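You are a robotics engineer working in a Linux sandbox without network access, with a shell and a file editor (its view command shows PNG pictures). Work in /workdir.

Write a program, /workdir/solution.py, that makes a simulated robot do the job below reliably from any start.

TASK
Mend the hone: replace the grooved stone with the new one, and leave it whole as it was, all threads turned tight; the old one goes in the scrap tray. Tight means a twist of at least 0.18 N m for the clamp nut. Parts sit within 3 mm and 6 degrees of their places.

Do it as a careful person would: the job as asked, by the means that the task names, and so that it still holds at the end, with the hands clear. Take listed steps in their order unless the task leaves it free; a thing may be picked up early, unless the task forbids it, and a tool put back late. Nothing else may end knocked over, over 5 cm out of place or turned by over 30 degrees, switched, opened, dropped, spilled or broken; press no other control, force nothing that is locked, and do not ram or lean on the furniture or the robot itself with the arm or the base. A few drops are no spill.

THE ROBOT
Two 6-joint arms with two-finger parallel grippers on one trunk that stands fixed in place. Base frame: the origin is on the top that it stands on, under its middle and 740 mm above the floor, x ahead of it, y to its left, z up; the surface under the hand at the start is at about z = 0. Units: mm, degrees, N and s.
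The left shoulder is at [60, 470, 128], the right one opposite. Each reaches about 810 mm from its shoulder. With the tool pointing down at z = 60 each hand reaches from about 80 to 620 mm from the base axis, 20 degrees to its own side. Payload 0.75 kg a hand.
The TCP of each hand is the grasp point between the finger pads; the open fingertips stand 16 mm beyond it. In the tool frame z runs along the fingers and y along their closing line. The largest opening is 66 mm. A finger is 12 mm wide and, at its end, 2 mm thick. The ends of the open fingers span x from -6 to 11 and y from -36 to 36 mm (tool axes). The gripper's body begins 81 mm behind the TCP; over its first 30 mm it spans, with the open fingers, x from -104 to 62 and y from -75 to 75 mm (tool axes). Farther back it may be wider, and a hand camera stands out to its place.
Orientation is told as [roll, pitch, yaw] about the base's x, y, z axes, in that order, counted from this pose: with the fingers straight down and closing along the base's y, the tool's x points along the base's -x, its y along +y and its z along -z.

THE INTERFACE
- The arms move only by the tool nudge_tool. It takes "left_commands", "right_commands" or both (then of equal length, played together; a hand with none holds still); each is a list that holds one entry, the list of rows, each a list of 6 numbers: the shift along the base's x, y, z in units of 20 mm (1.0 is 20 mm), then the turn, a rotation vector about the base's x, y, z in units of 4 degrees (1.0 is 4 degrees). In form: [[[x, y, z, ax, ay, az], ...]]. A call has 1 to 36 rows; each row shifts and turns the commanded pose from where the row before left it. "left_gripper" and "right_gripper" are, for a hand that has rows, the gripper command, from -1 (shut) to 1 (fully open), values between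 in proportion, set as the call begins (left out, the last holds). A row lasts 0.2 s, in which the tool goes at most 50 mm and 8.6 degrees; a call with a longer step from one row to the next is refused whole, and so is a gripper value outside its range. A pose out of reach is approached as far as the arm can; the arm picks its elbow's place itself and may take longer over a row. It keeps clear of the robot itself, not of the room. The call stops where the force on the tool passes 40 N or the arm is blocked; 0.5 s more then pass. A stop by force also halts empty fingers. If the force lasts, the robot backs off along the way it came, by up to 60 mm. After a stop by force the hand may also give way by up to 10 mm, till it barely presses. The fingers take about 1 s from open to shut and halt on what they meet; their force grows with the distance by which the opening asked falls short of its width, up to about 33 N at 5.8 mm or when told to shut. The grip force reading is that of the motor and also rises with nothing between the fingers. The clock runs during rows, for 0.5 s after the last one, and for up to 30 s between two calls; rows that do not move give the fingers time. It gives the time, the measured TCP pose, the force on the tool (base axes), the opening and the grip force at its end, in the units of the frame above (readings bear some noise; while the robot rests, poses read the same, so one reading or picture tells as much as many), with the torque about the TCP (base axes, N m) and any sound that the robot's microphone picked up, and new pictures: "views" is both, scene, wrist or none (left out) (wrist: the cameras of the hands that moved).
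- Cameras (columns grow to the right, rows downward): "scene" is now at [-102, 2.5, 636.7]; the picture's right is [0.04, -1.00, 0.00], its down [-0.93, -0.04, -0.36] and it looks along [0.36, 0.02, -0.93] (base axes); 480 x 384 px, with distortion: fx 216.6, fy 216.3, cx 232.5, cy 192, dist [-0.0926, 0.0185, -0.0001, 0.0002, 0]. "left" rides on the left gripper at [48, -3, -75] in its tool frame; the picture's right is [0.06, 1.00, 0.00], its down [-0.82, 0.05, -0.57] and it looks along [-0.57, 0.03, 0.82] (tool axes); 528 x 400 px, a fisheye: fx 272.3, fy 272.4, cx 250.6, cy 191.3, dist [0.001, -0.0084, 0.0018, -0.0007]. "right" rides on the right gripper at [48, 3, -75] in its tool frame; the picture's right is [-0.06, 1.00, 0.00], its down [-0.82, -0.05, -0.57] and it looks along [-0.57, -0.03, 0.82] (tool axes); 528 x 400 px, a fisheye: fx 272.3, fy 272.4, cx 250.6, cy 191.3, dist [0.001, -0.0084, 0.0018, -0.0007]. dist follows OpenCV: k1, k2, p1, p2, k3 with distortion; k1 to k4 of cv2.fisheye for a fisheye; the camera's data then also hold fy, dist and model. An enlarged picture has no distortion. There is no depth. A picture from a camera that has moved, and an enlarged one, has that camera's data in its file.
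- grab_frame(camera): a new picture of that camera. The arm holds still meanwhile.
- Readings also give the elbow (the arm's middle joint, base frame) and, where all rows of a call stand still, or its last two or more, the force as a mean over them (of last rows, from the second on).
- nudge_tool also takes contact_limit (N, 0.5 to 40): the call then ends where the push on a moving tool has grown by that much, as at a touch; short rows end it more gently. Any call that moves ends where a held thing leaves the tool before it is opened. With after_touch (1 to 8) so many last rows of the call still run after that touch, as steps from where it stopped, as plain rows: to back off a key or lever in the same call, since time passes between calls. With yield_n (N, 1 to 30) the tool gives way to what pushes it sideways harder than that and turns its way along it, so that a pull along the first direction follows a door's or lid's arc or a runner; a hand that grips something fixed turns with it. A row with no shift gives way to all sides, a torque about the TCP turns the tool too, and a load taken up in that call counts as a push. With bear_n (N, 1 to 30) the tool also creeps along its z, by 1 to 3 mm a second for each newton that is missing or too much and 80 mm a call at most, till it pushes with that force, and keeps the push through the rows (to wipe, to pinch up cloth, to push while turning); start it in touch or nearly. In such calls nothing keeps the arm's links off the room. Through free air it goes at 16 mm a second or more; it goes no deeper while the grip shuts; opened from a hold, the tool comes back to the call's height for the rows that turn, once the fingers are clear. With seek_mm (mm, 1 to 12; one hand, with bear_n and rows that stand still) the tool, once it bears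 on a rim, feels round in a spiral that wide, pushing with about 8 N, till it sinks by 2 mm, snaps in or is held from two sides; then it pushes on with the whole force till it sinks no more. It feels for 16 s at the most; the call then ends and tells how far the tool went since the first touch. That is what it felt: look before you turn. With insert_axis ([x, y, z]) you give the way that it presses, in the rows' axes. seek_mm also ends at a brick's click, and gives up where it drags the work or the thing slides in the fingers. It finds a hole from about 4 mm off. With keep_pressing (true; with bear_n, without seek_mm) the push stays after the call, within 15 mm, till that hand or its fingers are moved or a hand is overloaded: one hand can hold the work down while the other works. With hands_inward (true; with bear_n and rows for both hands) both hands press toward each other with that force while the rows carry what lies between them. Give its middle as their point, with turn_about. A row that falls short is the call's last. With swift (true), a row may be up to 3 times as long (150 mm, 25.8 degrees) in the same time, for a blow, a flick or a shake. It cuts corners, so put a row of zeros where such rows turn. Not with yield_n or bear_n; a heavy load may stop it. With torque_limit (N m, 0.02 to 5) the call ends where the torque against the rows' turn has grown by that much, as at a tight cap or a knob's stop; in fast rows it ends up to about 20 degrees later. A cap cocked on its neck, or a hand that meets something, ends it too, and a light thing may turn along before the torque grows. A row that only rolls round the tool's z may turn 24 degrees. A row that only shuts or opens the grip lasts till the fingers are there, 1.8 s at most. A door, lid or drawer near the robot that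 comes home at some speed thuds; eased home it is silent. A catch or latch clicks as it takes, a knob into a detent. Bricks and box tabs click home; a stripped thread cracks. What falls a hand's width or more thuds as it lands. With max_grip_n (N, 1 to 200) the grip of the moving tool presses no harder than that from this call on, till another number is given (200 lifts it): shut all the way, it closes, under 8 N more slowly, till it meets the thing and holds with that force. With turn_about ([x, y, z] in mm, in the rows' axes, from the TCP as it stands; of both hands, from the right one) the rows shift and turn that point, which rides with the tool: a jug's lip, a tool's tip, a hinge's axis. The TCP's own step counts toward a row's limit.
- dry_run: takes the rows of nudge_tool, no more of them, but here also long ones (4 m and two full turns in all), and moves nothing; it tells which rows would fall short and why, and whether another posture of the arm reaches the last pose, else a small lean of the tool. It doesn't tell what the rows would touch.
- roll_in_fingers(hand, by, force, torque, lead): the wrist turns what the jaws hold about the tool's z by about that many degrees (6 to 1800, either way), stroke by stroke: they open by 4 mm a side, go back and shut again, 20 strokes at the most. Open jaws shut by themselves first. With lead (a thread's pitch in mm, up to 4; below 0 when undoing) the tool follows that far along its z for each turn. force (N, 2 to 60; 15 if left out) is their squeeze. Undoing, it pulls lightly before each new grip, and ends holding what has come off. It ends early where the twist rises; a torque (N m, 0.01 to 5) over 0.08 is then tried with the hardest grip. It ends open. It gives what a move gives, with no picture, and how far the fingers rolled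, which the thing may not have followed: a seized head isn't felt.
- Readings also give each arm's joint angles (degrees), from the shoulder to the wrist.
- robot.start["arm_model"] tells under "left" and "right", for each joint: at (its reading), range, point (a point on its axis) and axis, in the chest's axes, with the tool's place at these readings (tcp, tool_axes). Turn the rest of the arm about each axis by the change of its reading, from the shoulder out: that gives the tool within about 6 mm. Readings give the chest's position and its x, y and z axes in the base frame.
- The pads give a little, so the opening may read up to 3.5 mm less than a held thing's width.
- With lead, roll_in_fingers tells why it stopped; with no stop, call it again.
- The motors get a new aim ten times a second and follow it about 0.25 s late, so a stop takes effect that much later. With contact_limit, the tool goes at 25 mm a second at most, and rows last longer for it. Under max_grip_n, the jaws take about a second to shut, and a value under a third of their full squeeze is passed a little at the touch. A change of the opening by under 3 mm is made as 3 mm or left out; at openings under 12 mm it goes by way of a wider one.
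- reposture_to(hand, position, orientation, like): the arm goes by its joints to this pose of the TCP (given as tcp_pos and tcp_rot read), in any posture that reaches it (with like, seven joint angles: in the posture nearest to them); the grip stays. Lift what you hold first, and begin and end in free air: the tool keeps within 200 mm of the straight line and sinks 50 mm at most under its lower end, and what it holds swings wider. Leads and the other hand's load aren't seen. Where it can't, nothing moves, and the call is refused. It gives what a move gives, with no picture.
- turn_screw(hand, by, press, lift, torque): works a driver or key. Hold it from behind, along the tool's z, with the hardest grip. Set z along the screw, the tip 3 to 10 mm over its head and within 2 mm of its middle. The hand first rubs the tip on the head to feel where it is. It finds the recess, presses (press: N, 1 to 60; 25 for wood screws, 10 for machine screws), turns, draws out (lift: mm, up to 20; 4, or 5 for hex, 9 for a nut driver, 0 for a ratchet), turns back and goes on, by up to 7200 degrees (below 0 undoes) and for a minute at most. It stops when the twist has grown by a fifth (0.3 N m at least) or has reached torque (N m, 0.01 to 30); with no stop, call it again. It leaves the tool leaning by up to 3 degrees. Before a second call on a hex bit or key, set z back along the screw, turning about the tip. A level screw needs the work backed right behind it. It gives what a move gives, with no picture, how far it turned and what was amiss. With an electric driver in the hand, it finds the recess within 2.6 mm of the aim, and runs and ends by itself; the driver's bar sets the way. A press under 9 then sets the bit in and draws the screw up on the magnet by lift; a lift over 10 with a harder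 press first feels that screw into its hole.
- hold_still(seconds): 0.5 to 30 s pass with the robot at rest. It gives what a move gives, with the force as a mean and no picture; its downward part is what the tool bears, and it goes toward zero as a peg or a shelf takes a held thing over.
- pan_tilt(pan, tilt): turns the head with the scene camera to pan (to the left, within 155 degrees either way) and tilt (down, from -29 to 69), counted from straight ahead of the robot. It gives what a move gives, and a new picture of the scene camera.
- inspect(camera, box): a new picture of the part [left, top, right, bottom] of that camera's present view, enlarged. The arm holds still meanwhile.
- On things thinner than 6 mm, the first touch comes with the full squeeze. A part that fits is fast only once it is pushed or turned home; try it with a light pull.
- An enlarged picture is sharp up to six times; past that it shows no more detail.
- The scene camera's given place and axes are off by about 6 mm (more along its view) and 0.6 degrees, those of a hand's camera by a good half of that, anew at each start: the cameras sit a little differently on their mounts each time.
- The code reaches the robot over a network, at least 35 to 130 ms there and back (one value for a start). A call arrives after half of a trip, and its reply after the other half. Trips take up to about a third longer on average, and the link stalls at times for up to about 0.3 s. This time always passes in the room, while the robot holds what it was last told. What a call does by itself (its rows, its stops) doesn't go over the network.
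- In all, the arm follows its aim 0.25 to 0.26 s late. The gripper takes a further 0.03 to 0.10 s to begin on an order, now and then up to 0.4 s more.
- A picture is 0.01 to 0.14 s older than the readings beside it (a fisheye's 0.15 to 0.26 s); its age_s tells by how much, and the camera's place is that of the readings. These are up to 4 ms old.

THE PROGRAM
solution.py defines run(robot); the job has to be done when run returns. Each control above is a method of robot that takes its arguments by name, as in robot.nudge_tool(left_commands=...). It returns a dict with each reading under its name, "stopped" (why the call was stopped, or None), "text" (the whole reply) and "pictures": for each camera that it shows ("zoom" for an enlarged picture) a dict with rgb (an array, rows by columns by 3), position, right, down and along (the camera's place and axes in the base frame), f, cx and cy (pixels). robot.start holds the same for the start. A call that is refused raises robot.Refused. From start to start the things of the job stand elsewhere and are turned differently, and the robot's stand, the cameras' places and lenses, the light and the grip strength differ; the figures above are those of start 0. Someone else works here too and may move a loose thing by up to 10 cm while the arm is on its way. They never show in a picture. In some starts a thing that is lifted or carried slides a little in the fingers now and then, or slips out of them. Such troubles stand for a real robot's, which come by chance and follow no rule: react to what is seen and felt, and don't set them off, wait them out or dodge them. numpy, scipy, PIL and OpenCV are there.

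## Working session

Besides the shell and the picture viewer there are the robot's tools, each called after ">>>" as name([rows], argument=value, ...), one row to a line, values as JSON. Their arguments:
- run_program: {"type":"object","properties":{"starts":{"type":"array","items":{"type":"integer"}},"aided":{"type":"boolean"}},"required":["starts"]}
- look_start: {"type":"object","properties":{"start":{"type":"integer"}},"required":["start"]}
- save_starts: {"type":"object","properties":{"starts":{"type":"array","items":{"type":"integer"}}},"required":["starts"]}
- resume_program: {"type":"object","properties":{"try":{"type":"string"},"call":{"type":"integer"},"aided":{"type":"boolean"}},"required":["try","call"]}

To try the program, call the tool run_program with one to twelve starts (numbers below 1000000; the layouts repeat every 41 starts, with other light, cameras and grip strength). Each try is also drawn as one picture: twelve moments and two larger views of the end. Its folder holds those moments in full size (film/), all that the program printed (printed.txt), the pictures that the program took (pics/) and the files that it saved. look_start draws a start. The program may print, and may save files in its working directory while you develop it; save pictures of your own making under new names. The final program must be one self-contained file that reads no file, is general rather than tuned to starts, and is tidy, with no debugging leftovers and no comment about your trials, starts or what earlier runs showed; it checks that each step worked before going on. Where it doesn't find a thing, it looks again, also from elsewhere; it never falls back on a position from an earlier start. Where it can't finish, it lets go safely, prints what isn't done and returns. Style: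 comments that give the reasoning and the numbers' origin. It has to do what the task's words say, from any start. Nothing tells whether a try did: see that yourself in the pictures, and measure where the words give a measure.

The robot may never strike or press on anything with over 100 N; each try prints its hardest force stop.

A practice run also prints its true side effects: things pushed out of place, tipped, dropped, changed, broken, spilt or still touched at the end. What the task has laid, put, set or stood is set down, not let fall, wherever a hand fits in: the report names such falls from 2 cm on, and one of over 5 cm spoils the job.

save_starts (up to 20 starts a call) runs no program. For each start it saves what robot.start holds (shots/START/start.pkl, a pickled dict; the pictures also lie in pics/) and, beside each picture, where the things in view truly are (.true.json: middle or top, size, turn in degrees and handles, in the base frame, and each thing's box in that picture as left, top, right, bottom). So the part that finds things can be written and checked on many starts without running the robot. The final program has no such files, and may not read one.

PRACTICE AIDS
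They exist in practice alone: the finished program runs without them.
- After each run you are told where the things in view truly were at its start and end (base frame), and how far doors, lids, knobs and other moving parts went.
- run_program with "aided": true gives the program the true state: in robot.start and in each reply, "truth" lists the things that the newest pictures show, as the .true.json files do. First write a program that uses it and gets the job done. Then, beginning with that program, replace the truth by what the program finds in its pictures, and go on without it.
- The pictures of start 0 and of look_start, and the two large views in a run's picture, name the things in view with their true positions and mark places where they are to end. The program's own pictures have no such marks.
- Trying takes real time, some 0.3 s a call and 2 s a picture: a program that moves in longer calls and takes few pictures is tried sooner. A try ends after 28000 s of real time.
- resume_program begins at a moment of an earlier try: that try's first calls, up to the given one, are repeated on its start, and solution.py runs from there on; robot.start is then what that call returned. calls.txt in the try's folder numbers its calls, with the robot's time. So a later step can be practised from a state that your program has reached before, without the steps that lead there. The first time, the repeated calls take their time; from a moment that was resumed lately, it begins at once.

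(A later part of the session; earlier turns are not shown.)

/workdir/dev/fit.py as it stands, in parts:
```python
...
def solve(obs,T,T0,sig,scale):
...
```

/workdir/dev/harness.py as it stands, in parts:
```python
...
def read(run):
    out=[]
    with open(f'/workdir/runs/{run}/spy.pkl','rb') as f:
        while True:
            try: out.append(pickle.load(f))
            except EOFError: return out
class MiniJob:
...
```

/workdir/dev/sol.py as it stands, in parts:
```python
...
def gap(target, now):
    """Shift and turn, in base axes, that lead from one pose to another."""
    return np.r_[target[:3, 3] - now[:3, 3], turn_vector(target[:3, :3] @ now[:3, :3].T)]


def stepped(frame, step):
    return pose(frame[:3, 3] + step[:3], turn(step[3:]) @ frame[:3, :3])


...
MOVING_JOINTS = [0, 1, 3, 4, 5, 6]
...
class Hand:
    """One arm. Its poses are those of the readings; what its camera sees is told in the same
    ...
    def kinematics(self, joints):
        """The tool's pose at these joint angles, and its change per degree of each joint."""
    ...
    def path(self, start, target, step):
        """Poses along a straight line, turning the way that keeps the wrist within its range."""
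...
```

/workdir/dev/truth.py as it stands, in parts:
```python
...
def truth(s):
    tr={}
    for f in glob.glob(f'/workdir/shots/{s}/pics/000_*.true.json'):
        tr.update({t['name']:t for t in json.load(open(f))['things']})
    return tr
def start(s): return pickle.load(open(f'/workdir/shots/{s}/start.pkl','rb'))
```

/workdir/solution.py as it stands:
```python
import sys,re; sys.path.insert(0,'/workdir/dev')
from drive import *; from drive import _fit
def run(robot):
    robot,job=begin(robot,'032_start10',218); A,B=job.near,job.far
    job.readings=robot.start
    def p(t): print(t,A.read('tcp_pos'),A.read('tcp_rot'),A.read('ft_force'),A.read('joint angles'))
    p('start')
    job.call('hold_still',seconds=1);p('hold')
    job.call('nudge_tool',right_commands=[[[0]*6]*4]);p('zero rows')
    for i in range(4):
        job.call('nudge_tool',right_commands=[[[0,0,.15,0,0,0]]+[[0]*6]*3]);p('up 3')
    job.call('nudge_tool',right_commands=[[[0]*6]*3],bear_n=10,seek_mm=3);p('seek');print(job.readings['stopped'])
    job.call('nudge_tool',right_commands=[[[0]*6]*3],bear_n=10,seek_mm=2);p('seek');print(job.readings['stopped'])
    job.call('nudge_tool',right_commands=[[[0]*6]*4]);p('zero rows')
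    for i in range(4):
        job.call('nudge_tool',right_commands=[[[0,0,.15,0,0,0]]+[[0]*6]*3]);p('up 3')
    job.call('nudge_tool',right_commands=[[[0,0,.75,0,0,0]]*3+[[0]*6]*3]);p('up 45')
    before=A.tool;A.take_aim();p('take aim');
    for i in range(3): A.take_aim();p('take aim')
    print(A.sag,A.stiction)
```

```bash
cd /workdir; cat src/50_job.py
```

```text
# ---------------------------------------------------------------- the job

class Part:
    """A loose part. at is where it was last seen, in the terms of the hand that moves it."""

    def __init__(self, title, kind, colour, box, grasp, seat):
        self.title, self.kind, self.colour, self.box, self.seat = title, kind, colour, box, seat
        self.grasp = pose(grasp, DOWN)          # the tool's pose in the part's frame
        self.width = 2 * (NUT_RADIUS if kind == "nut" else box[1][1])
        self.lying = pose((0, 0, box[1][2]))    # its frame over that of the table under it
        self.at = None
        self.in_hand = None                     # its pose in the tool's frame while it is held
        self.mounted = True                     # whether it sits in the hone


CARRY_HEIGHT = 102.0                            # of the tool; a held stone clears the stud by 15 mm
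PITCH = 1.25
NUT_TRAVEL = 8.0                                # from its seat to the end of the thread
TIGHT, AIMED_TORQUE = 0.18, 0.27


class Job:
    def __init__(self, robot):
        self.robot, self.readings = robot, robot.start
        self.hands = [Hand(self, "left"), Hand(self, "right")]
        self.floor = Floor()
        # The fingertips, 16 mm beyond the tool's point, stay 3 mm over what nut and clamp lie on.
        self.nut = Part("nut", "nut", "grey", NUT, (0, 0, 12), NUT_SEAT)
        self.clamp = Part("clamp", "clamp", "red", CLAMP, (-3, 0, 12), CLAMP_SEAT)
        self.old = Part("grooved stone", "stone", "orange", STONE, (-3, 0, 11), STONE_SEAT)
        self.new = Part("new stone", "stone", "orange", STONE, (-3, 0, 11), STONE_SEAT)
        self.new.mounted = False

    def call(self, name, **arguments):
        self.readings = getattr(self.robot, name)(**arguments)
        return self.readings

    # ------------------------------------------------------------ looking

    def scene(self):
        view = View(self.robot.grab_frame(camera="scene")["pictures"]["scene"])
        self.floor.update(view)
        return view

    def survey(self):
        for hand in self.hands:
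            hand.go(pose(np.r_[hand.tool[:2, 3], 320], hand.tool[:3, :3]))
            hand.go(self.rest_pose(hand, 320))
            hand.take_aim()
        view = self.scene()
        found = {name: search(view, name, flat(150, 0), 480, 4.0) for name in ("hone", "tray", "stone")}
        self.hone, self.tray, stone = (found[name][0] for name in ("hone", "tray", "stone"))
        self.low = (self.floor.within(self.hone, PLATE, 30) | self.floor.within(self.tray, TRAY, 25)
                    | self.floor.within(stone, STONE, 25))
        self.near, self.far = sorted(self.hands, key=lambda hand: norm(hand.shoulder - self.tray[:2, 3]))
        self.new.at = stone @ self.new.lying

    def in_reach(self, hand, frame):
        """A table frame from the scene camera, in a hand's terms."""
        return hand.ground(frame[:2, 3] + hand.hone[:2, 3] - self.hone[:2, 3], yaw_of(frame))

    def fit_hone(self, hand, view, clamped=False, coarse=False):
        outline = hone_outline(view, clamped)
        guess = slide(view, outline, hand.hone, 6) if coarse else hand.hone
        tilt = 6 if clamped else 0.05           # the plate alone is too flat to tell its tilt
        frame, share = fit(view, outline, guess, [20, 20, 20, tilt, tilt, 6], (14, 8, 4, 3), hand.hone)
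        if share > 0.6:
            hand.hone = frame
        return share > 0.6

    def meet_hone(self, hand, x, heights):
        hand.hone = self.hone
        self.travel(hand, self.at_hone(hand, x, 150))
        hand.calibrate()
        view = hand.look()
        hand.hone, score = search(view, "hone", hand.hone, 60)
        self.fit_hone(hand, view, True, True)
        for z in heights:
            hand.go(self.at_hone(hand, x, z))
            self.fit_hone(hand, hand.look(), True)

    def fit_part(self, view, part, guess, spread):
        outline = part_outline(view, part)
        reaches = (36, 20, 10, 6) if view.lens["f"] > 800 else (14, 8, 4, 3)
        frame, share = fit(view, outline, guess, spread, reaches)
        if share < 0.75:
            other = fit(view, outline, slide(view, outline, guess, 7), spread, reaches, guess)
            frame, share = max((frame, share), other, key=lambda result: result[1])
        return frame if share > 0.55 else None

    def turn_to_hand(self, hand, part, frame):
        """Of the frames that describe the same lie of a part, the one that is handiest to grip."""
        yaws = {"nut": range(0, 360, 15), "stone": (0, 180)}.get(part.kind, (0,))
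        usual = hand.twist(self.at_hone(hand, 0, 0))

        def cost(choice):
            tool = choice @ part.grasp
            return abs(hand.twist(tool) - usual) + 120 * (not self.headroom(hand, tool))
        return min((frame @ flat(0, 0, 0, yaw) for yaw in yaws), key=cost)

    def locate(self, hand, part):
        """Looks at a loose part from above, where it was last seen and around there."""
        for attempt in range(3):
            if attempt:
                self.rest(hand)
                ground, score = search(self.scene(), part.kind, flat(*part.at[:2, 3]), 150 * attempt)
                if score < 0.3:
                    continue
                part.at = self.in_reach(hand, ground)
            ground = self.turn_to_hand(hand, part, hand.ground(part.at[:2, 3], yaw_of(part.at)))
            self.travel(hand, ground @ pose((0, 0, 110), DOWN), opening=OPEN)
            view = hand.look()
            ground, score = search(view, part.kind, ground, 110, 2.5)
            if score < 0.3:
                continue
            frame = self.fit_part(view, part, ground @ part.lying, self.lying_spread(part))
            if frame is not None:
                if part.kind == "clamp":
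                    ends = carry(frame, [[(DOWEL_HOLE, 0, 5), (-DOWEL_HOLE, 0, 5)]])
                    holed, plain = sample(view.image[..., 0], view.project(ends))[0]
                    frame = frame @ flat(0, 0, 0, 180 * (holed > plain))
                part.at = self.turn_to_hand(hand, part, frame)
                return
        raise Trouble(f"the {part.title} is not to be found")

    @staticmethod
    def lying_spread(part):
        """The nut's outline says little about its tilt, and nothing about its turn."""
        return [20, 20, 5, 0.05, 0.05, 0.01] if part.kind == "nut" else [20, 20, 8, 1, 1, 8]

    def check_hold(self, hand, part):
        """Measures where the part sits in the fingers; it can only slide along the pads."""
        if not self.holds(hand, part):
            raise Trouble(f"the {part.title} has left the fingers")
        view = hand.look({"nut": NUT_BOX, "clamp": NEAR_BOX}.get(part.kind))
        spread = [8, 1, 4, 0.05, 8, 0.01 if part.kind == "nut" else 0.5]
        frame = self.fit_part(view, part, hand.tool @ part.in_hand, spread)
        if frame is None:
            raise Trouble(f"the {part.title} sits askew in the fingers")
        part.in_hand = inv(hand.tool) @ frame

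    def sight(self, hand, part):
        """Measures the held part, and the hone too unless the part hides it."""
        self.check_hold(hand, part)
        if part.kind != "stone":
            view = hand.look(NEAR_BOX)
            view.held = [(hand.tool @ part.in_hand, part.box)]
            self.fit_hone(hand, view)

    # ------------------------------------------------------------ moving about

    def rest_pose(self, hand, height):
        return flat(hand.shoulder[0] + 190, hand.shoulder[1] - 40 * hand.side, height, 180) @ pose(axes=DOWN)

    def rest(self, hand):
        self.travel(hand, self.rest_pose(hand, 260))

    def at_hone(self, hand, x, z, yaw=0):
        """A tool pose over the hone with the camera on the shoulder's side."""
        toward_stone = (hand.shoulder - hand.hone[:2, 3]) @ hand.hone[:2, 0] < 0
        return hand.hone @ flat(x, 0, z, yaw + 180 * toward_stone) @ pose(axes=DOWN)

    def travel(self, hand, target, opening=None):
        """Goes by way of the hone's long axis, which leads clear between leaflet and trunk."""
        ups, lanes = [], []
        for end in (hand.tool, target):
            ups.append(hand.raised(end, max(hand.hone[2, 3] + CARRY_HEIGHT - end[2, 3], 0)))
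            along = np.clip(carry(inv(hand.hone), end[:3, 3])[0], -290, 200)
            lanes.append(pose((*(hand.hone[:2, 3] + along * hand.hone[:2, 0]), ups[-1][2, 3]), end[:3, :3]))
        if norm(target[:2, 3] - hand.tool[:2, 3]) < 130:
            lanes = []
        hand.go(ups[0], *lanes, ups[1], target, opening=opening)

    def headroom(self, hand, tool):
        """Whether the bracket on the gripper, which stands out 104 mm opposite the camera, is clear
        of tall things. The leaflet leans back, by 50 mm or more at the bracket's height."""
        tip = carry(tool, (-80, 0, 0)) + self.hone[:3, 3] - hand.hone[:3, 3]
        return abs(hand.twist(tool)) < 166 and self.floor.at(self.floor.bare | self.low, tip)

    def free_spot(self, hand):
        """A bare piece of table near the hone, well within the arm's reach and off the trunk."""
        self.scene()
        places = self.floor.points[..., :2]
        reach = norm(places - hand.shoulder, axis=2)
        allowed = (reach > 220) & (reach < 500) & (norm(places, axis=2) > 150) & (places[..., 0] > 60)
        score = np.minimum(self.floor.room(self.floor.bare), 70) - 0.06 * norm(places - self.hone[:2, 3], axis=2)
        place = places[allowed][score[allowed].argmax()]
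        self.floor.bare &= norm(places - place, axis=2) > 25
        return self.in_reach(hand, flat(*place, 0, yaw_of(self.hone)))

    # ------------------------------------------------------------ taking and putting

    @staticmethod
    def holds(hand, part):
        return abs(hand.opening - part.width + 1) < 3     # the pads give by about a millimetre

    def close_on(self, hand, part):
        hand.grip(0)
        if not self.holds(hand, part):
            raise Trouble(f"the fingers closed to {hand.opening:.0f} mm, not on the {part.title}")

    def take(self, hand, part):
        if part.in_hand is not None:
            return
        if part.mounted:
            self.travel(hand, self.at_hone(hand, (part.seat @ part.grasp)[0, 3], CARRY_HEIGHT), opening=OPEN)
            self.fit_hone(hand, hand.look())
            part.at = hand.hone @ part.seat
            hand.settle(above(part.at @ part.grasp, 25), across=1.0, along=3, opening=part.width + 16)
        else:
            self.locate(hand, part)
            self.travel(hand, above(part.at @ part.grasp, 45))
            for height in (25,):
                hand.settle(above(part.at @ part.grasp, height), across=1.5, along=3)
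                frame = self.fit_part(hand.look(), part, part.at, self.lying_spread(part))
                if frame is None:
                    raise Trouble(f"the {part.title} is no longer where it was")
                part.at = frame
        miss = hand.settle(part.at @ part.grasp, across=0.6, opening=part.width + 16)
        if norm(miss[:3]) > 3.5:
            raise Trouble(f"the fingers do not get down beside the {part.title}")
        self.close_on(hand, part)
        part.in_hand, part.mounted = self.centred(inv(hand.tool) @ part.at), False
        hand.go(hand.raised(hand.tool, CARRY_HEIGHT - hand.height_over(hand.hone)), step=6)
        self.check_hold(hand, part)

    @staticmethod
    def centred(in_hand):
        """The closing pads centre and align a part; its offset and pitch along them stay."""
        pitch = turn_vector(in_hand[:3, :3] @ DOWN)[1]
        return pose(in_hand[:3, 3] * [1, 0, 1], turn((0, pitch, 0)) @ DOWN)

    def let_go(self, hand, part):
        part.at, part.in_hand = hand.tool @ part.in_hand, None
        hand.grip(part.width + 14)
        hand.go(hand.raised(hand.tool, 35), step=10)

    def put(self, hand, part, ground, clearance):
        """Sets a part down by feel; the table's height is known to about 8 mm."""
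        self.travel(hand, hand.raised(ground @ part.lying @ inv(part.in_hand), clearance + 25))
        self.check_hold(hand, part)
        target = ground @ part.lying @ inv(part.in_hand)
        hand.settle(hand.raised(target, clearance), across=2.0, along=2.0)
        if abs(hand.lower(target, clearance, -18)) > 11:
            raise Trouble(f"the {part.title} finds no flat place to lie")
        self.let_go(hand, part)

    def set_aside(self, part):
        self.take(self.near, part)
        self.put(self.near, part, self.free_spot(self.near), 12)

    def scrap(self):
        hand, part = self.near, self.old
        self.take(hand, part)
        tray, score = search(self.scene(), "tray", self.tray, 130)
        if score < 0.6:
            self.rest(hand)
            tray, score = search(self.scene(), "tray", self.tray, 300)
        self.tray = tray
        floor = self.turn_to_hand(hand, part, self.in_reach(hand, tray)) @ pose((0, 0, 4))
        self.put(hand, part, floor, 28)
        self.rest(hand)

    # ------------------------------------------------------------ mounting

    def off_seat(self, hand, part, seat):
        return six_of(inv(hand.hone @ seat) @ hand.tool @ part.in_hand)

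    def align(self, hand, part, seat, hover):
        """Brings a held part to hover mm over a seat; gives the tool's pose for the seated part."""
        self.travel(hand, hand.raised(hand.hone @ seat @ inv(part.in_hand), hover + 8))
        for _ in range(4):
            before = hand.hone @ seat @ inv(part.in_hand)
            hand.settle(hand.raised(before, hover), across=0.4)
            self.sight(hand, part)
            target = hand.hone @ seat @ inv(part.in_hand)
            if norm(gap(target, before)) < 1.0:
                break
        hand.settle(hand.raised(target, hover), across=0.4)
        return target

    def press_home(self, hand, part, seat):
        hand.seek(10, 3)
        self.sight(hand, part)
        off = self.off_seat(hand, part, seat)
        print("off", part.title, off)
        if off[2] > 4 or norm(off[3:5]) > 3.5:
            raise Trouble(f"the {part.title} stops {off[2]:.0f} mm short of its seat")
        self.let_go(hand, part)
        part.mounted = True

    def mount_stone(self):
        hand, part = self.far, self.new
        self.take(hand, part)
        seat = min((part.seat @ flat(0, 0, 0, yaw) for yaw in (0, 180)),
                   key=lambda seat: abs(hand.twist(hand.hone @ seat @ part.grasp)))
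        # The block's top comes first, 26 mm over the seat; the stone passes it 2 mm clear.
        target = self.align(hand, part, flat(-2, 0) @ seat, 31)
        hand.go(hand.raised(target, 20), step=4)
        hand.settle(hand.raised(hand.hone @ flat(0.5, 0) @ seat @ inv(part.in_hand), 15), tries=3)
        self.press_home(hand, part, seat)
        self.travel(hand, self.at_hone(hand, part.seat[0, 3], CARRY_HEIGHT), opening=OPEN)
        view = hand.look()
        self.fit_hone(hand, view)
        frame = self.fit_part(view, part, hand.hone @ seat, [8, 8, 8, 1, 5, 5])
        print("stone seen", frame is not None and six_of(inv(hand.hone @ seat) @ frame))
        self.rest(hand)

    def mount_clamp(self):
        hand, part = self.near, self.clamp
        self.take(hand, part)
        self.align(hand, part, part.seat, 28)
        self.press_home(hand, part, part.seat)

    # ------------------------------------------------------------ the nut

    def stroke_range(self, hand):
        ends = []
        for way in (-15, 15):
            yaw = 0
            while abs(yaw) < 165 and self.headroom(hand, self.at_hone(hand, 0, 70, yaw + way)):
                yaw += way
            ends.append(yaw)
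        return ends

    def grip_nut(self, hand, rise, yaw):
        hand.settle(self.at_hone(hand, 0, (NUT_SEAT @ self.nut.grasp)[2, 3] + rise, yaw))
        self.close_on(hand, self.nut)

    def unscrew(self):
        hand, nut = self.near, self.nut
        first, last = self.stroke_range(hand)
        hand.settle(self.at_hone(hand, 0, 95), opening=38)
        hand.roll(first)
        for turned in np.arange(0, 12 * 360, last - first):
            self.grip_nut(hand, min(PITCH * turned / 360, NUT_TRAVEL), first)
            hand.roll(last - first)
            if hand.tug():
                nut.in_hand, nut.mounted = inv(nut.grasp), False
                hand.go(hand.raised(hand.tool, 20), step=5)
                hand.roll(-last)
                return
            hand.grip(38)
            hand.roll(first - last)
        raise Trouble("the nut does not come off")



    def nut_yaw(self, hand):
        return wrap(yaw_of(inv(self.at_hone(hand, 0, 0) @ pose(axes=DOWN)) @ hand.tool @ pose(axes=DOWN)))

    def start_nut(self):
        hand, nut = self.near, self.nut
        self.take(hand, nut)
        seat = inv(hand.hone) @ self.at_hone(hand, 0, NUT_SEAT[2, 3]) @ pose(axes=DOWN)
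        hand.lower(self.align(hand, nut, seat, 14), 14, 2)
        self.sight(hand, nut)
        off = self.off_seat(hand, nut, seat)
        print("off nut", off, "in hand", six_of(nut.in_hand @ nut.grasp))
        if norm(off[:2]) > 1.8 or off[2] > 9.5 or norm(off[3:5]) > 4:
            raise Trouble("the nut misses the stud")
        hand.go(hand.raised(hand.tool, -2), free=False)
        hand.roll(max(self.stroke_range(hand)[0], -90), step=12, torque_limit=0.15)
        if hand.tug():
            raise Trouble("the thread does not catch")
        nut.in_hand, nut.mounted = None, True
        hand.grip(38)

    def run_down(self):
        hand = self.near
        first, last = self.stroke_range(hand)
        turned = 0
        while turned < 9 * 360:
            hand.roll(last - self.nut_yaw(hand))
            self.grip_nut(hand, max(NUT_TRAVEL - PITCH * turned / 360, 0), last)
            snug = hand.roll(first - last, step=12, torque_limit=0.12)
            turned += last - self.nut_yaw(hand)
            print("stroke", round(turned), snug, round(hand.height_over(hand.hone), 1), hand.opening, hand.read("torque"))
            hand.relax()
            hand.grip(38)
            if snug and turned > 4 * 360:
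                return
        raise Trouble("the nut does not come to its seat")

    def tighten(self):
        hand = self.near
        first, last = self.stroke_range(hand)
        start = min(last, 45)
        hand.roll(start - self.nut_yaw(hand))
        hand.settle(self.at_hone(hand, 0, 71, start) @ pose((-2.5, 0, 0)))
        self.close_on(hand, self.nut)
        axis = pose(hand.aim[:3, 3] + 2.5 * hand.aim[:3, 0], hand.hone[:3, :3])
        for _ in range(25):
            hand.command([axis @ flat(0, 0, 0, -3) @ inv(axis) @ hand.aim])
            torques = [hand.read("torque")[2]] + [self.call("hold_still", seconds=0.5)[f"{hand.name}_torque"][2] for _ in range(3)]
            print("tighten", round(self.nut_yaw(hand)), torques, hand.opening, hand.read("ft_force"), round(gap(hand.aim, hand.tool)[5], 2))
            if np.mean(torques) > 0.30 or hand.opening < 23:
                break
        hand.relax()
        hand.grip(38)
        hand.go(hand.raised(hand.tool, 40))
        self.rest(hand)

    # ------------------------------------------------------------ the whole

    def prepare(self):
        self.survey()
        self.meet_hone(self.far, -81, (120, 90, 66))
        self.rest(self.far)
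        self.new.at = self.in_reach(self.far, self.new.at)
        self.meet_hone(self.near, 0, (120, 90))

    def steps(self):
        return [("find the things", self.prepare),
                ("undo the nut", self.unscrew),
                ("set the nut aside", lambda: self.set_aside(self.nut)),
                ("set the clamp aside", lambda: self.set_aside(self.clamp)),
                ("scrap the grooved stone", self.scrap),
                ("lay the new stone in", self.mount_stone),
                ("put the clamp on", self.mount_clamp),
                ("start the nut", self.start_nut),
                ("run the nut down", self.run_down),
                ("tighten the nut", self.tighten)]
```

```bash
cd /workdir; ls dev runs | head -120; cat dev/drive.py; cat runs/032_start4/solution.py; cat dev/calls.py; cat dev/v.py; cat dev/truth.py
```

```text
dev:
__pycache__
ba.py
ba2.py
base.py
calls.py
drive.py
fing.pkl
fing.py
fit.py
fr.py
geo.py
harness.py
sol.py
t1.py
t2.py
t3.py
t4.py
t5.py
t6.py
t7.py
t8.py
t9.py
truth.py
v.py

runs:
002_start1
005_start10
006_start10
007_start1
008_start13
008_start2
008_start27
008_start3
008_start4
008_start5
008_start7
008_start9
009_start1
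009_start3
010_start1
011_start1
012_start1
012_start3
013_start1
014_start1
015_start1
015_start29
016_start1
016_start13
016_start4
017_start1
017_start4
018_start1
018_start4
019_start1
020_start1
021_start1
022_start1
023_start1
024_start1
025_start1
026_start1
027_start1
028_start1
029_start1
029_start13
029_start4
030_start1
031_start1
032_start0
032_start10
032_start2
032_start3
032_start4
032_start5
032_start6
032_start8
033_start0
034_start0
035_start10
import sys,pickle,time; sys.path.insert(0,'/workdir/dev')
from sol import *
from harness import *
import sol
_fit=sol.fit
LOG=open('log.txt','w') if 'runs' not in __import__('os').listdir('.') else sys.stdout
SPY=[None]
def log(*a): print(SPY[0] and SPY[0].n,*a,file=LOG,flush=True)
def fit_logged(view,outline,guess,spread,*a,**k):
    r=_fit(view,outline,guess,spread,*a,**k);log('    fit %.2f'%r[1],six_of(inv(guess)@r[0]).round(1));return r
sol.fit=fit_logged
_search=sol.search
def search_logged(view,name,ground,*a,**k):
    r=_search(view,name,ground,*a,**k);log('    search',name,'%.2f'%r[1],r[0][:2,3].round(),round(yaw_of(r[0])));return r
sol.search=search_logged
def begin(robot,run=None,n=None):
    robot=Spy(robot);SPY[0]=robot
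    if run is None: return robot,Job(robot)
    job=pickle.load(open(f'/workdir/runs/{run}/state_{n}.pkl','rb'));job.robot=robot;robot.n=n
    for h in job.hands: h.robot=robot
    return robot,job
def save(job,tag=''):
    r=job.robot;job.robot=None
    for h in job.hands: h.robot=None
    pickle.dump(job,open(f'state_{r.n}.pkl','wb'));job.robot=r
    for h in job.hands: h.robot=r
    log('== state',r.n,'t',job.readings['t'],tag)
def show(job,h,tag=''):
    T=inv(h.hone)@h.tool@pose(axes=DOWN)
    print(tag,job.robot.n,T[:3,3].round(1),'tilt %.1f yaw %.0f'%(tilt_of(T),yaw_of(T)),'F',h.read('ft_force'),h.read('torque')[2],'w',h.opening)
def true(job,name):
    t=job.robot.true(name);return t and (t['centre'],t['yaw'],t.get('tilt'))
def lag(h):
    return np.linalg.solve(h.kinematics(np.array(h.read('joint angles'))[MOVING_JOINTS])[1],gap(h.aim,h.tool))
def joints(h): return np.array(h.read('joint angles'))[MOVING_JOINTS]
sol.log=log
import sys; sys.path.insert(0,'/workdir/dev')
from drive import *; from drive import _fit
def run(robot):
    robot,job=begin(robot)
    for title,step in job.steps():
        try: step()
        except Trouble as t:
            print('TROUBLE',title,t,robot.n);save(job,'trouble');job.scene();job.near.look();job.far.look();return
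        save(job,title)
import sys; sys.path.insert(0,'/workdir/dev')
from harness import *
run,a,b,h=sys.argv[1],int(sys.argv[2]),int(sys.argv[3]),sys.argv[4]
off=int(sys.argv[5]) if len(sys.argv)>5 else 0
R=[x for x in read(run) if x[0]!='note']
for i in range(a-off,min(b+1-off,len(R))):
    n,k,r=R[i]
    if f'{h}_tcp_pos' in r:
        rows=np.array(k.get(f'{h}_commands',[[[0]*6]])[0])*[20,20,20,4,4,4]
        print(i+off,n[:5],r['t'],r[f'{h}_tcp_pos'],r[f'{h}_tcp_rot'],'F',r[f'{h}_ft_force'],'w',r[f'{h}_gripper_width'],len(rows),rows.sum(0).round(1),[l for l in extra(r)[1:]] or '')
    else: print(i+off,n,k.get('camera'))
import pickle,sys,numpy as np,cv2
def load(run): return pickle.load(open(f'/workdir/runs/{run}/log.pkl','rb'))
def mont(ims,out='/workdir/pics/m.png',cols=3,scale=1.0,labels=None):
    ims=[cv2.resize(np.ascontiguousarray(i),None,fx=scale,fy=scale,interpolation=cv2.INTER_AREA if scale<1 else cv2.INTER_CUBIC) for i in ims]
    w=max(i.shape[1] for i in ims);h=max(i.shape[0] for i in ims)
    rows=(len(ims)+cols-1)//cols
    W=np.zeros((h*rows,w*cols,3),np.uint8)
    for k,i in enumerate(ims):
        if i.ndim==2: i=np.dstack([i]*3)
        y,x=h*(k//cols),w*(k%cols)
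        W[y:y+i.shape[0],x:x+i.shape[1]]=i
        cv2.putText(W,str(labels[k] if labels else k),(x+3,y+14),0,.5,(255,255,0),1)
    cv2.imwrite(out,W[...,::-1])
def pics(run):
    import harness
    out=[];last=None
    for i,(n,k,r) in enumerate([x for x in harness.read(run) if x[0]!='note']):
        if 'left_tcp_pos' in r: last=r
        for c,p in r.get('pictures',{}).items(): out.append((i,k.get('camera',c),p,last,r.get('truth')))
    return out
import json,glob,pickle
def truth(s):
    tr={}
    for f in glob.glob(f'/workdir/shots/{s}/pics/000_*.true.json'):
        tr.update({t['name']:t for t in json.load(open(f))['things']})
    return tr
def start(s): return pickle.load(open(f'/workdir/shots/{s}/start.pkl','rb'))
```

View /workdir/start0/pics/000_scene.png

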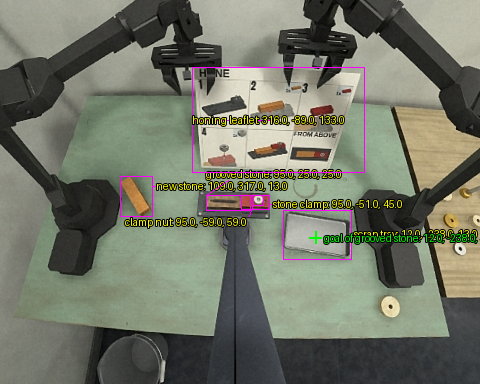

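```bash
cd /workdir; cat dev/harness.py; python3 - <<'E'
import sys; sys.path.insert(0,'dev')
from truth import *
import numpy as np
for s in range(41):
    t=truth(s); st=start(s)
    def f(n):
        x=t.get(n)
        return '%5.0f %5.0f %5.0f'%(x['centre'][0],x['centre'][1],x['yaw']) if x else '   ---           '
    ns=t.get('new stone'); 
    sh=[np.array(st['arm_model'][h]['point'][0][:2]) for h in('left','right')]
    r=min(np.linalg.norm(np.array(ns['centre'][:2])-p) for p in sh) if ns else 0
    print('%2d'%s,'nut',f('clamp nut'),'|old',f('grooved stone'),'|new',f('new stone'),'r%3.0f'%r,'|tray',f('scrap tray'),'|leaf',f('honing leaflet'),[k for k in t if k not in('clamp nut','grooved stone','new stone','scrap tray','honing leaflet','stone clamp')])
E
```

```text
import pickle,os,sys,numpy as np
np.set_printoptions(precision=2,suppress=True,linewidth=170)
class Spy:
    """Records every reply (pictures too) and keeps the truth out of the program's sight."""
    def __init__(s,robot):
        s._r=robot;s.start=robot.start;s.Refused=robot.Refused;s.n=0;s.f=open('spy.pkl','wb');s.truth=robot.start.get('truth');s.notes=[]
        pickle.dump(('start',{},robot.start),s.f)
    def __getattr__(s,name):
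        def f(**k):
            r=getattr(s._r,name)(**k);s.n+=1
            if r.get('truth'): s.truth=r['truth']
            pickle.dump((name,k,r),s.f);s.f.flush()
            if r.get('stopped') and 'sank and' not in r['stopped'] and 'torque grew' not in r['stopped']: print(f'  [{s.n}] stopped:',r['stopped'])
            return r
        return f
    def note(s,*a): pickle.dump(('note',{},a),s.f)
    def true(s,name,fresh=True):
        if fresh: s.grab_frame(camera='scene')
        return next((t for t in s.truth if t['name']==name),None)
def read(run):
    out=[]
    with open(f'/workdir/runs/{run}/spy.pkl','rb') as f:
        while True:
            try: out.append(pickle.load(f))
            except EOFError: return out
class MiniJob:
    def __init__(s,robot): s.robot=robot;s.readings=robot.start
    def call(s,name,**k):
        r=getattr(s.robot,name)(**k);s.readings=r;return r
def save_state(robot,h): robot.note('state',robot.n,h.name,h.mount,h.hone,h.lag)
def load_state(run,h,n):
    for k,_,a in read(run):
        if k=='note' and a[0]=='state' and a[2]==h.name and a[1]<=n: h.mount,h.hone,h.lag=a[3:6]
def extra(r): return [l for l in r['text'].split('\n') if not l.startswith(('left','right_','chest','head'))]
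 0 nut    95   -59   -90 |old    95    25   -90 |new   109   317    39 r161 |tray    12  -238   -98 |leaf   316   -89   -90 ['tray']
 1 nut   145    -9   -90 |old   145    75   -90 |new   201   296   -12 r224 |tray    56  -178   -70 |leaf   416    19   -74 ['tray']
 2 nut   145    -9   -90 |old   145    75   -90 |new    91   258  -166 r214 |tray   229  -163   -78 |leaf   430   189   -80 ['tray']
 3 nut   145    -9   -90 |old   145    75   -90 |new   274   232   -76 r320 |tray   111  -247   -80 |leaf   462    52   -87 ['tray']
 4 nut   155     9    90 |old   155   -75    90 |new   274  -413  -154 r221 |tray    50   192    82 |leaf    ---            ['tray']
 5 nut   145    -9   -90 |old   145    75   -90 |new   189   319  -133 r199 |tray    99  -198   -95 |leaf   413   -68  -104 ['tray']
 6 nut   105    59    90 |old   105   -25    90 |new   143  -305   167 r185 |tray    34   236    53 |leaf    ---            ['tray', 'largest rawhide disc']
 7 nut   145    -9   -90 |old   145    75   -90 |new   205   342    82 r193 |tray   108  -214  -120 |leaf   382    42   -79 ['tray']
 8 nut    95   -59   -90 |old    95    25   -90 |new    10   279    66 r197 |tray   171  -273   -72 |leaf   341    73   -97 ['tray']
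 9 nut   145    -9   -90 |old   145    75   -90 |new   120   276    -9 r203 |tray   147  -205   -74 |leaf   414   191   -88 ['tray']
10 nut    95    -9   -90 |old    95    75   -90 |new   112   291   114 r186 |tray    ---            |leaf   381    36   -84 ['tray', 'middling rawhide disc', 'wide brass plate']
11 nut   145    -9   -90 |old   145    75   -90 |new    97   260   -29 r213 |tray   159  -209  -103 |leaf   413   146   -86 ['tray']
12 nut    95    -9   -90 |old    95    75   -90 |new   103   281   -22 r194 |tray    16  -213  -120 |leaf   371   125   -76 ['tray']
13 nut   145    -9   -90 |old   145    75   -90 |new   154   276    17 r216 |tray   172  -233  -120 |leaf   437   106   -81 ['tray']
14 nut    95    -9   -90 |old    95    75   -90 |new   181   287   -98 r219 |tray   176  -197   -81 |leaf   341   145   -86 ['tray']
15 nut   145    -9   -90 |old   145    75   -90 |new   249   267    88 r277 |tray    40  -200  -112 |leaf   428    40   -90 ['tray']
16 nut   145    -9   -90 |old   145    75   -90 |new   177   291   172 r214 |tray   109  -252   -56 |leaf   403    72   -89 ['tray']
17 nut   145    -9   -90 |old   145    75   -90 |new    49   219   178 r251 |tray   152  -186   -88 |leaf   414    14  -105 ['tray']
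18 nut   145    -9   -90 |old   145    75   -90 |new   172   282    60 r219 |tray   231  -240   -72 |leaf   453   113   -91 ['tray']
19 nut   145    -9   -90 |old   145    75   -90 |new   195   309   -87 r210 |tray   215  -237  -110 |leaf   448    -3   -94 ['tray']
20 nut   145    -9   -90 |old   145    75   -90 |new   163   260   161 r234 |tray   205  -232  -115 |leaf   438    52   -84 ['tray']
21 nut   145    -9   -90 |old   145    75   -90 |new   215   270   -85 r253 |tray    98  -166   -87 |leaf   401   100   -80 ['tray']
22 nut   145    -9   -90 |old   145    75   -90 |new   246   416     3 r194 |tray   192  -216   -57 |leaf   458   167   -90 ['tray']
23 nut   145    -9   -90 |old   145    75   -90 |new   164   267  -145 r228 |tray    88  -245  -120 |leaf   345   -57   -87 ['tray']
24 nut   145    -9   -90 |old   145    75   -90 |new   293   338   173 r268 |tray   139  -203   -72 |leaf   374    38   -86 ['tray']
25 nut    95    -9   -90 |old    95    75   -90 |new   199   336   149 r193 |tray   111  -214   -83 |leaf   405   160   -90 ['tray']
26 nut   145    -9   -90 |old   145    75   -90 |new   197   304   117 r215 |tray   160  -216   -79 |leaf   405   155  -100 ['tray']
27 nut   105    59    90 |old   105   -25    90 |new   147  -336   -31 r160 |tray    60   236    58 |leaf    ---            ['tray', 'largest rawhide disc']
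28 nut   145    -9   -90 |old   145    75   -90 |new   179   250  -105 r250 |tray   199  -231  -100 |leaf   435    92   -91 ['tray']
29 nut   145    -9   -90 |old   145    75   -90 |new   221   273   180 r254 |tray    56  -171  -101 |leaf   316   -65   -86 ['tray']
30 nut   145    -9   -90 |old   145    75   -90 |new   104   289    32 r186 |tray   114  -231   -68 |leaf   426     6   -80 ['tray']
31 nut   145    -9   -90 |old   145    75   -90 |new    31   166  -137 r305 |tray   138  -185  -102 |leaf   376    -1   -93 ['tray']
32 nut   145    -9   -90 |old   145    75   -90 |new    95   258    35 r215 |tray    84  -251  -100 |leaf   338   160   -83 ['tray']
33 nut   145    -9   -90 |old   145    75   -90 |new   113   279    94 r198 |tray   217  -190   -81 |leaf   352   174   -81 ['tray']
34 nut   145    -9   -90 |old   145    75   -90 |new    -3   203  -120 r274 |tray   206  -232   -70 |leaf   399   138   -78 ['tray']
35 nut   145    -9   -90 |old   145    75   -90 |new    20   231   150 r242 |tray   209  -215   -61 |leaf   401   183   -90 ['tray']
36 nut   145    -9   -90 |old   145    75   -90 |new   244   138   -67 r380 |tray    75  -218   -75 |leaf   460    97   -92 ['tray']
37 nut   145    -9   -90 |old   145    75   -90 |new   147   311   -18 r181 |tray   172  -220   -69 |leaf   429   129   -92 ['tray']
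38 nut   145    -9   -90 |old   145    75   -90 |new   159   203   -12 r285 |tray    27  -189   -80 |leaf   373   -33   -89 ['tray']
39 nut   145    -9   -90 |old   145    75   -90 |new   228   293    15 r244 |tray   115  -182   -89 |leaf   405    33   -90 ['tray']
40 nut    95   -59   -90 |old    95    25   -90 |new   180   177   -71 r317 |tray   180  -239  -106 |leaf   407   -73   -90 ['tray']
```

```bash
cd /workdir; cat > dev/sagdata.py <<'E'
import sys; sys.path.insert(0,'/workdir/dev')
from sol import *
from harness import *
class R: pass
def data(run):
    L=[x for x in read(run) if x[0]!='note']
    rb=R();rb.start=L[0][2];job=MiniJob(rb)
    H={n:Hand(job,n) for n in('left','right')}
    out=[]
    prev={n:np.array(h.read('joint angles'))[MOVING_JOINTS] for n,h in H.items()}
    for i,(n,k,r) in enumerate(L[1:],1):
        if 'left_tcp_pos' not in r: continue
        if n=='reposture_to':
            h=H[k['hand']];h.aim=h.tool
        job.readings=r
        for name,h in H.items():
            rows=k.get(name+'_commands')
            if rows is None: continue
            rows=np.array(rows[0])*[20,20,20,4,4,4]
            for row in rows: h.aim=stepped(h.aim,row)
            q=np.array(h.read('joint angles'))[MOVING_JOINTS]
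            J=h.kinematics(q)[1]
            out.append(dict(i=i,hand=name,q=q,dq=q-prev[name],lag=np.linalg.solve(J,gap(h.aim,h.tool)),rows=rows,stop=r['stopped'],tool=h.tool,w=h.opening,opts=[a for a in k if 'command' not in a],F=h.read('ft_force'),J=J,model=h.model,gap=gap(h.aim,h.tool)))
            prev[name]=q
    return out
if __name__=='__main__':
    for d in data(sys.argv[1]):
        if int(sys.argv[2])<=d['i']<=int(sys.argv[3]):
            print(d['i'],d['hand'][0],len(d['rows']),d['tool'][:3,3].round(),'q',d['q'].round(),'dq',d['dq'].round(1),'lag',d['lag'].round(2),'w%.0f'%d['w'],'STOP' if d['stop'] else '')
E
python3 dev/sagdata.py 032_start3 0 60
```

```text
1 l 7 [315. 163. 320.] q [ 50.  13.  55.   0. 113.  50.] dq [ -0.2   4.5 -23.    0.1  18.7  -0.2] lag [ 0.26 -0.43  0.51 -0.1  -0.43  0.22] w66 
2 l 14 [249. 430. 323.] q [ 11. -29.  98.   1. 109.  11.] dq [-39.2 -41.5  43.2   0.6  -3.8 -38.7] lag [ 0.98  0.11  0.81 -0.77 -0.32  0.71] w66 
4 r 6 [284. -53. 299.] q [ 62.  36.  21.   0. 124.  62.] dq [  0.    7.5 -19.8   0.2  12.3   0. ] lag [  0.04  11.95 -27.32  -0.    15.45   0.11] w66 
5 r 17 [ 251. -428.  307.] q [ 11. -28. 101.   1. 108.  12.] dq [-50.3 -63.9  80.3   0.7 -16.  -49.4] lag [ 0.38  0.98 -3.95 -0.37  2.94  0.39] w66 
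8 l 26 [137.  73. 137.] q [ 79.  12.  92.  -1.  78. -11.] dq [ 68.3  40.5  -6.3  -1.4 -31.4 -22. ] lag [-0.01 -0.73 -0.59 -0.   -0.01 -0.29] w66 
11 l 5 [142.  74. 120.] q [77. 12. 96.  2. 73. -8.] dq [-2.  -0.1  3.6  2.5 -4.9  2.8] lag [-0.06 -1.02 -0.26 -0.02  0.06 -0.02] w66 
13 l 5 [143.  77.  89.] q [77. 14. 99.  2. 68. -8.] dq [-0.3  1.9  3.6  0.1 -5.   0.1] lag [ 0.18 -1.03 -0.61  0.04 -0.05 -0.05] w66 
15 l 5 [143.  76.  66.] q [ 77.  15. 102.   2.  64.  -8.] dq [ 0.1  1.8  2.2  0.1 -4.5 -0.2] lag [ 0.18 -0.9  -0.87 -0.01  0.18  0.17] w66 
17 l 26 [247. 430. 261.] q [ 12. -32. 113.  -0.  98.  12.] dq [-65.1 -46.9  11.1  -2.1  35.   20. ] lag [ 0.04 -0.22 -0.92 -0.04 -0.12  0.05] w66 
18 r 28 [138. -12. 148.] q [80. 24. 73. -0. 86. -9.] dq [ 69.   51.5 -28.8  -1.4 -21.6 -21.4] lag [-0.09 -0.63 -0.8   0.01 -0.04 -0.34] w66 
21 r 5 [145. -13. 121.] q [79. 24. 78.  1. 80. -9.] dq [-1.3  0.   5.2  1.2 -6.3  0.5] lag [-0.13 -0.82 -0.92  0.06  0.26 -0.36] w66 
23 r 5 [145. -11.  92.] q [79. 25. 81.  1. 75. -9.] dq [ 0.1  1.6  3.   0.  -5.1  0. ] lag [-0.13 -1.06 -0.51  0.09 -0.07 -0.23] w66 
25 r 4 [146.  -9.  98.] q [79. 25. 80.  1. 75. -9.] dq [-0.1 -0.5 -0.5  0.2  0.3 -0.2] lag [-0.17 -1.18 -0.25 -0.03  0.   -0.09] w38 
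26 r 4 [147.  -9.  98.] q [79. 25. 80.  1. 75. -9.] dq [-0.2  0.   0.1  0.   0.   0. ] lag [ 0.02 -1.26 -0.17 -0.08  0.02  0.11] w38 
27 r 4 [147. -12. 100.] q [79. 24. 81.  1. 75. -9.] dq [ 0.  -0.6  0.6 -0.2  0.   0.1] lag [-0.   -0.79 -0.65  0.09 -0.04  0.09] w38 
28 r 4 [146. -10.  98.] q [79. 24. 81.  1. 75. -9.] dq [ 0.1  0.4 -0.2  0.2 -0.3  0.1] lag [-0.   -1.06 -0.47 -0.07  0.01  0.09] w38 
29 r 8 [146. -11.  98.] q [ 79.  24.  81.   1.  75. 156.] dq [  0.    0.    0.    0.    0.  164.6] lag [-0.02 -1.04 -0.47  0.03 -0.05  0.34] w38 
30 r 6 [146. -11.  74.] q [ 79.  26.  83.   1.  71. 156.] dq [ 0.   1.3  2.6 -0.1 -3.9  0.6] lag [ 0.03 -1.   -0.59  0.02 -0.09 -0.1 ] w38 
31 r 4 [146. -10.  75.] q [ 79.  26.  83.   1.  71. 156.] dq [ 0.   0.  -0.2  0.  -0.2 -0.2] lag [ 0.04 -0.97 -0.48  0.07  0.1  -0.02] w38 
32 r 4 [146. -10.  75.] q [ 79.  26.  83.   1.  71. 156.] dq [0.  0.  0.  0.  0.3 0. ] lag [ 0.05 -0.97 -0.38  0.09 -0.1  -0.01] w38 
33 r 4 [146. -10.  74.] q [ 79.  26.  83.   1.  71. 156.] dq [ 0.   0.   0.1  0.  -0.2  0. ] lag [ 0.05 -0.93 -0.46  0.16  0.07 -0.03] w38 
34 r 4 [145. -10.  75.] q [ 79.  26.  83.   1.  71. 156.] dq [0.  0.  0.  0.2 0.1 0.1] lag [ 0.06 -0.92 -0.36 -0.08 -0.08 -0.03] w38 
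35 r 4 [146. -11.  74.] q [ 79.  26.  83.   1.  71. 156.] dq [0.  0.  0.1 0.  0.  0. ] lag [ 0.09 -0.89 -0.54 -0.12 -0.01 -0.02] w38 
36 r 1 [146. -11.  74.] q [ 79.  26.  83.   1.  71. 156.] dq [ 0.   0.   0.  -0.1  0.   0. ] lag [ 0.06 -0.92 -0.46  0.01 -0.1  -0.11] w24 
37 r 14 [146. -11.  75.] q [  79.   26.   83.    1.   71. -158.] dq [   0.    -0.1   -0.1    0.     0.2 -314.6] lag [ 0.09 -0.84 -0.42 -0.01 -0.22 -0.48] w24 
38 r 6 [146. -11.  75.] q [  79.   26.   83.    1.   71. -158.] dq [ 0.1  0.   0.  -0.1  0.   0. ] lag [ 0.02 -1.26 -0.89  0.05  0.71  0.01] w24 
39 r 4 [146. -11.  75.] q [  79.   26.   83.    1.   71. -158.] dq [0. 0. 0. 0. 0. 0.] lag [ 0.07 -0.92 -0.47 -0.04 -0.02 -0.03] w24 
40 r 1 [146. -11.  75.] q [  79.   26.   83.    1.   71. -158.] dq [ 0.   0.   0.  -0.1 -0.1  0. ] lag [ 0.07 -0.87 -0.56  0.03  0.21 -0.05] w38 
41 r 14 [146. -11.  75.] q [ 79.  26.  83.   1.  71. 156.] dq [  0.    0.    0.    0.    0.1 314.6] lag [ 0.06 -0.9  -0.49  0.03 -0.03  0.34] w38 
42 r 4 [146. -10.  75.] q [ 79.  26.  83.   1.  71. 156.] dq [ 0.   0.   0.   0.1 -0.2 -0.3] lag [ 0.06 -0.89 -0.51  0.01  0.02  0.25] w38 
43 r 1 [146. -10.  75.] q [ 79.  26.  83.   1.  71. 156.] dq [0. 0. 0. 0. 0. 0.] lag [-0.02 -0.85 -0.57  0.1   0.08  0.15] w25 
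44 r 14 [146. -10.  76.] q [  79.   26.   83.    1.   71. -158.] dq [  -0.1   -0.1   -0.1    0.     0.2 -314.3] lag [ 0.06 -0.75 -0.52  0.   -0.05 -0.54] w25 
45 r 6 [146. -10.  76.] q [  79.   26.   83.    1.   71. -158.] dq [ 0.   0.1 -0.1  0.   0.1  0. ] lag [ 0.03 -1.32 -0.79  0.03  0.59  0.16] w25 
46 r 4 [146. -10.  76.] q [  79.   26.   83.    1.   71. -158.] dq [0. 0. 0. 0. 0. 0.] lag [ 0.1  -0.88 -0.53 -0.12  0.05  0.17] w25 
47 r 1 [146. -11.  76.] q [  79.   26.   83.    1.   71. -158.] dq [ 0.  -0.1  0.1 -0.1  0.   0. ] lag [ 0.07 -0.83 -0.61  0.02  0.14  0.1 ] w38 
48 r 14 [146. -11.  76.] q [ 79.  26.  83.   1.  71. 156.] dq [  0.1   0.    0.    0.    0.1 314.5] lag [ 0.04 -0.83 -0.58  0.06  0.04  0.55] w38 
49 r 1 [145. -11.  76.] q [ 79.  26.  83.   1.  71. 157.] dq [0.  0.  0.  0.  0.  0.5] lag [-0.02 -0.83 -0.59  0.06  0.05 -0.01] w24 
50 r 14 [146. -11.  77.] q [  79.   26.   83.    1.   71. -158.] dq [  -0.1    0.    -0.1    0.1    0.1 -314.3] lag [ 0.13 -0.75 -0.58 -0.13 -0.01 -0.6 ] w24 
51 r 6 [146. -11.  78.] q [  79.   26.   83.    1.   72. -158.] dq [ 0.   0.  -0.1  0.   0.1  0. ] lag [ 0.02 -1.28 -0.81  0.03  0.57  0.05] w24 
52 r 4 [146. -11.  78.] q [  79.   26.   83.    1.   72. -158.] dq [0. 0. 0. 0. 0. 0.] lag [ 0.06 -0.91 -0.49 -0.02 -0.    0.1 ] w24 
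53 r 1 [146. -11.  78.] q [  79.   26.   83.    1.   72. -158.] dq [ 0.   0.   0.  -0.1  0.   0. ] lag [ 0.09 -0.89 -0.49 -0.02 -0.01  0.13] w38 
54 r 14 [146. -11.  77.] q [ 79.  26.  83.   1.  72. 157.] dq [  0.1  -0.1   0.1   0.1   0.  314.7] lag [ 0.05 -0.83 -0.65  0.    0.15  0.38] w38 
55 r 4 [146. -11.  77.] q [ 79.  26.  83.   1.  72. 156.] dq [ 0.   0.2 -0.2 -0.1  0.  -0.6] lag [ 0.03 -0.97 -0.47  0.2  -0.07 -0.2 ] w38 
56 r 4 [146. -10.  77.] q [ 79.  26.  83.   1.  72. 156.] dq [ 0.   0.   0.   0.2  0.  -0.5] lag [ 0.02 -0.99 -0.48  0.08 -0.08  0.15] w38 
57 r 1 [145. -10.  77.] q [ 79.  26.  83.   1.  72. 156.] dq [0. 0. 0. 0. 0. 0.] lag [ 0.01 -0.98 -0.48  0.08 -0.09  0.14] w25 
58 r 14 [146. -10.  78.] q [  79.   26.   83.    1.   71. -158.] dq [  -0.1   -0.2    0.2   -0.1   -0.1 -314.1] lag [ 0.08 -0.85 -0.56  0.12  0.05 -0.71] w25 
59 r 6 [146. -10.  78.] q [  79.   26.   83.    1.   71. -158.] dq [ 0.   0.  -0.1  0.   0.  -0.2] lag [ 0.03 -1.29 -0.94  0.08  0.74  0.25] w25 
60 r 4 [146. -10.  78.] q [  79.   26.   83.    1.   71. -158.] dq [0.  0.  0.1 0.  0.  0. ] lag [ 0.04 -0.96 -0.48  0.08 -0.05  0.05] w25 
```

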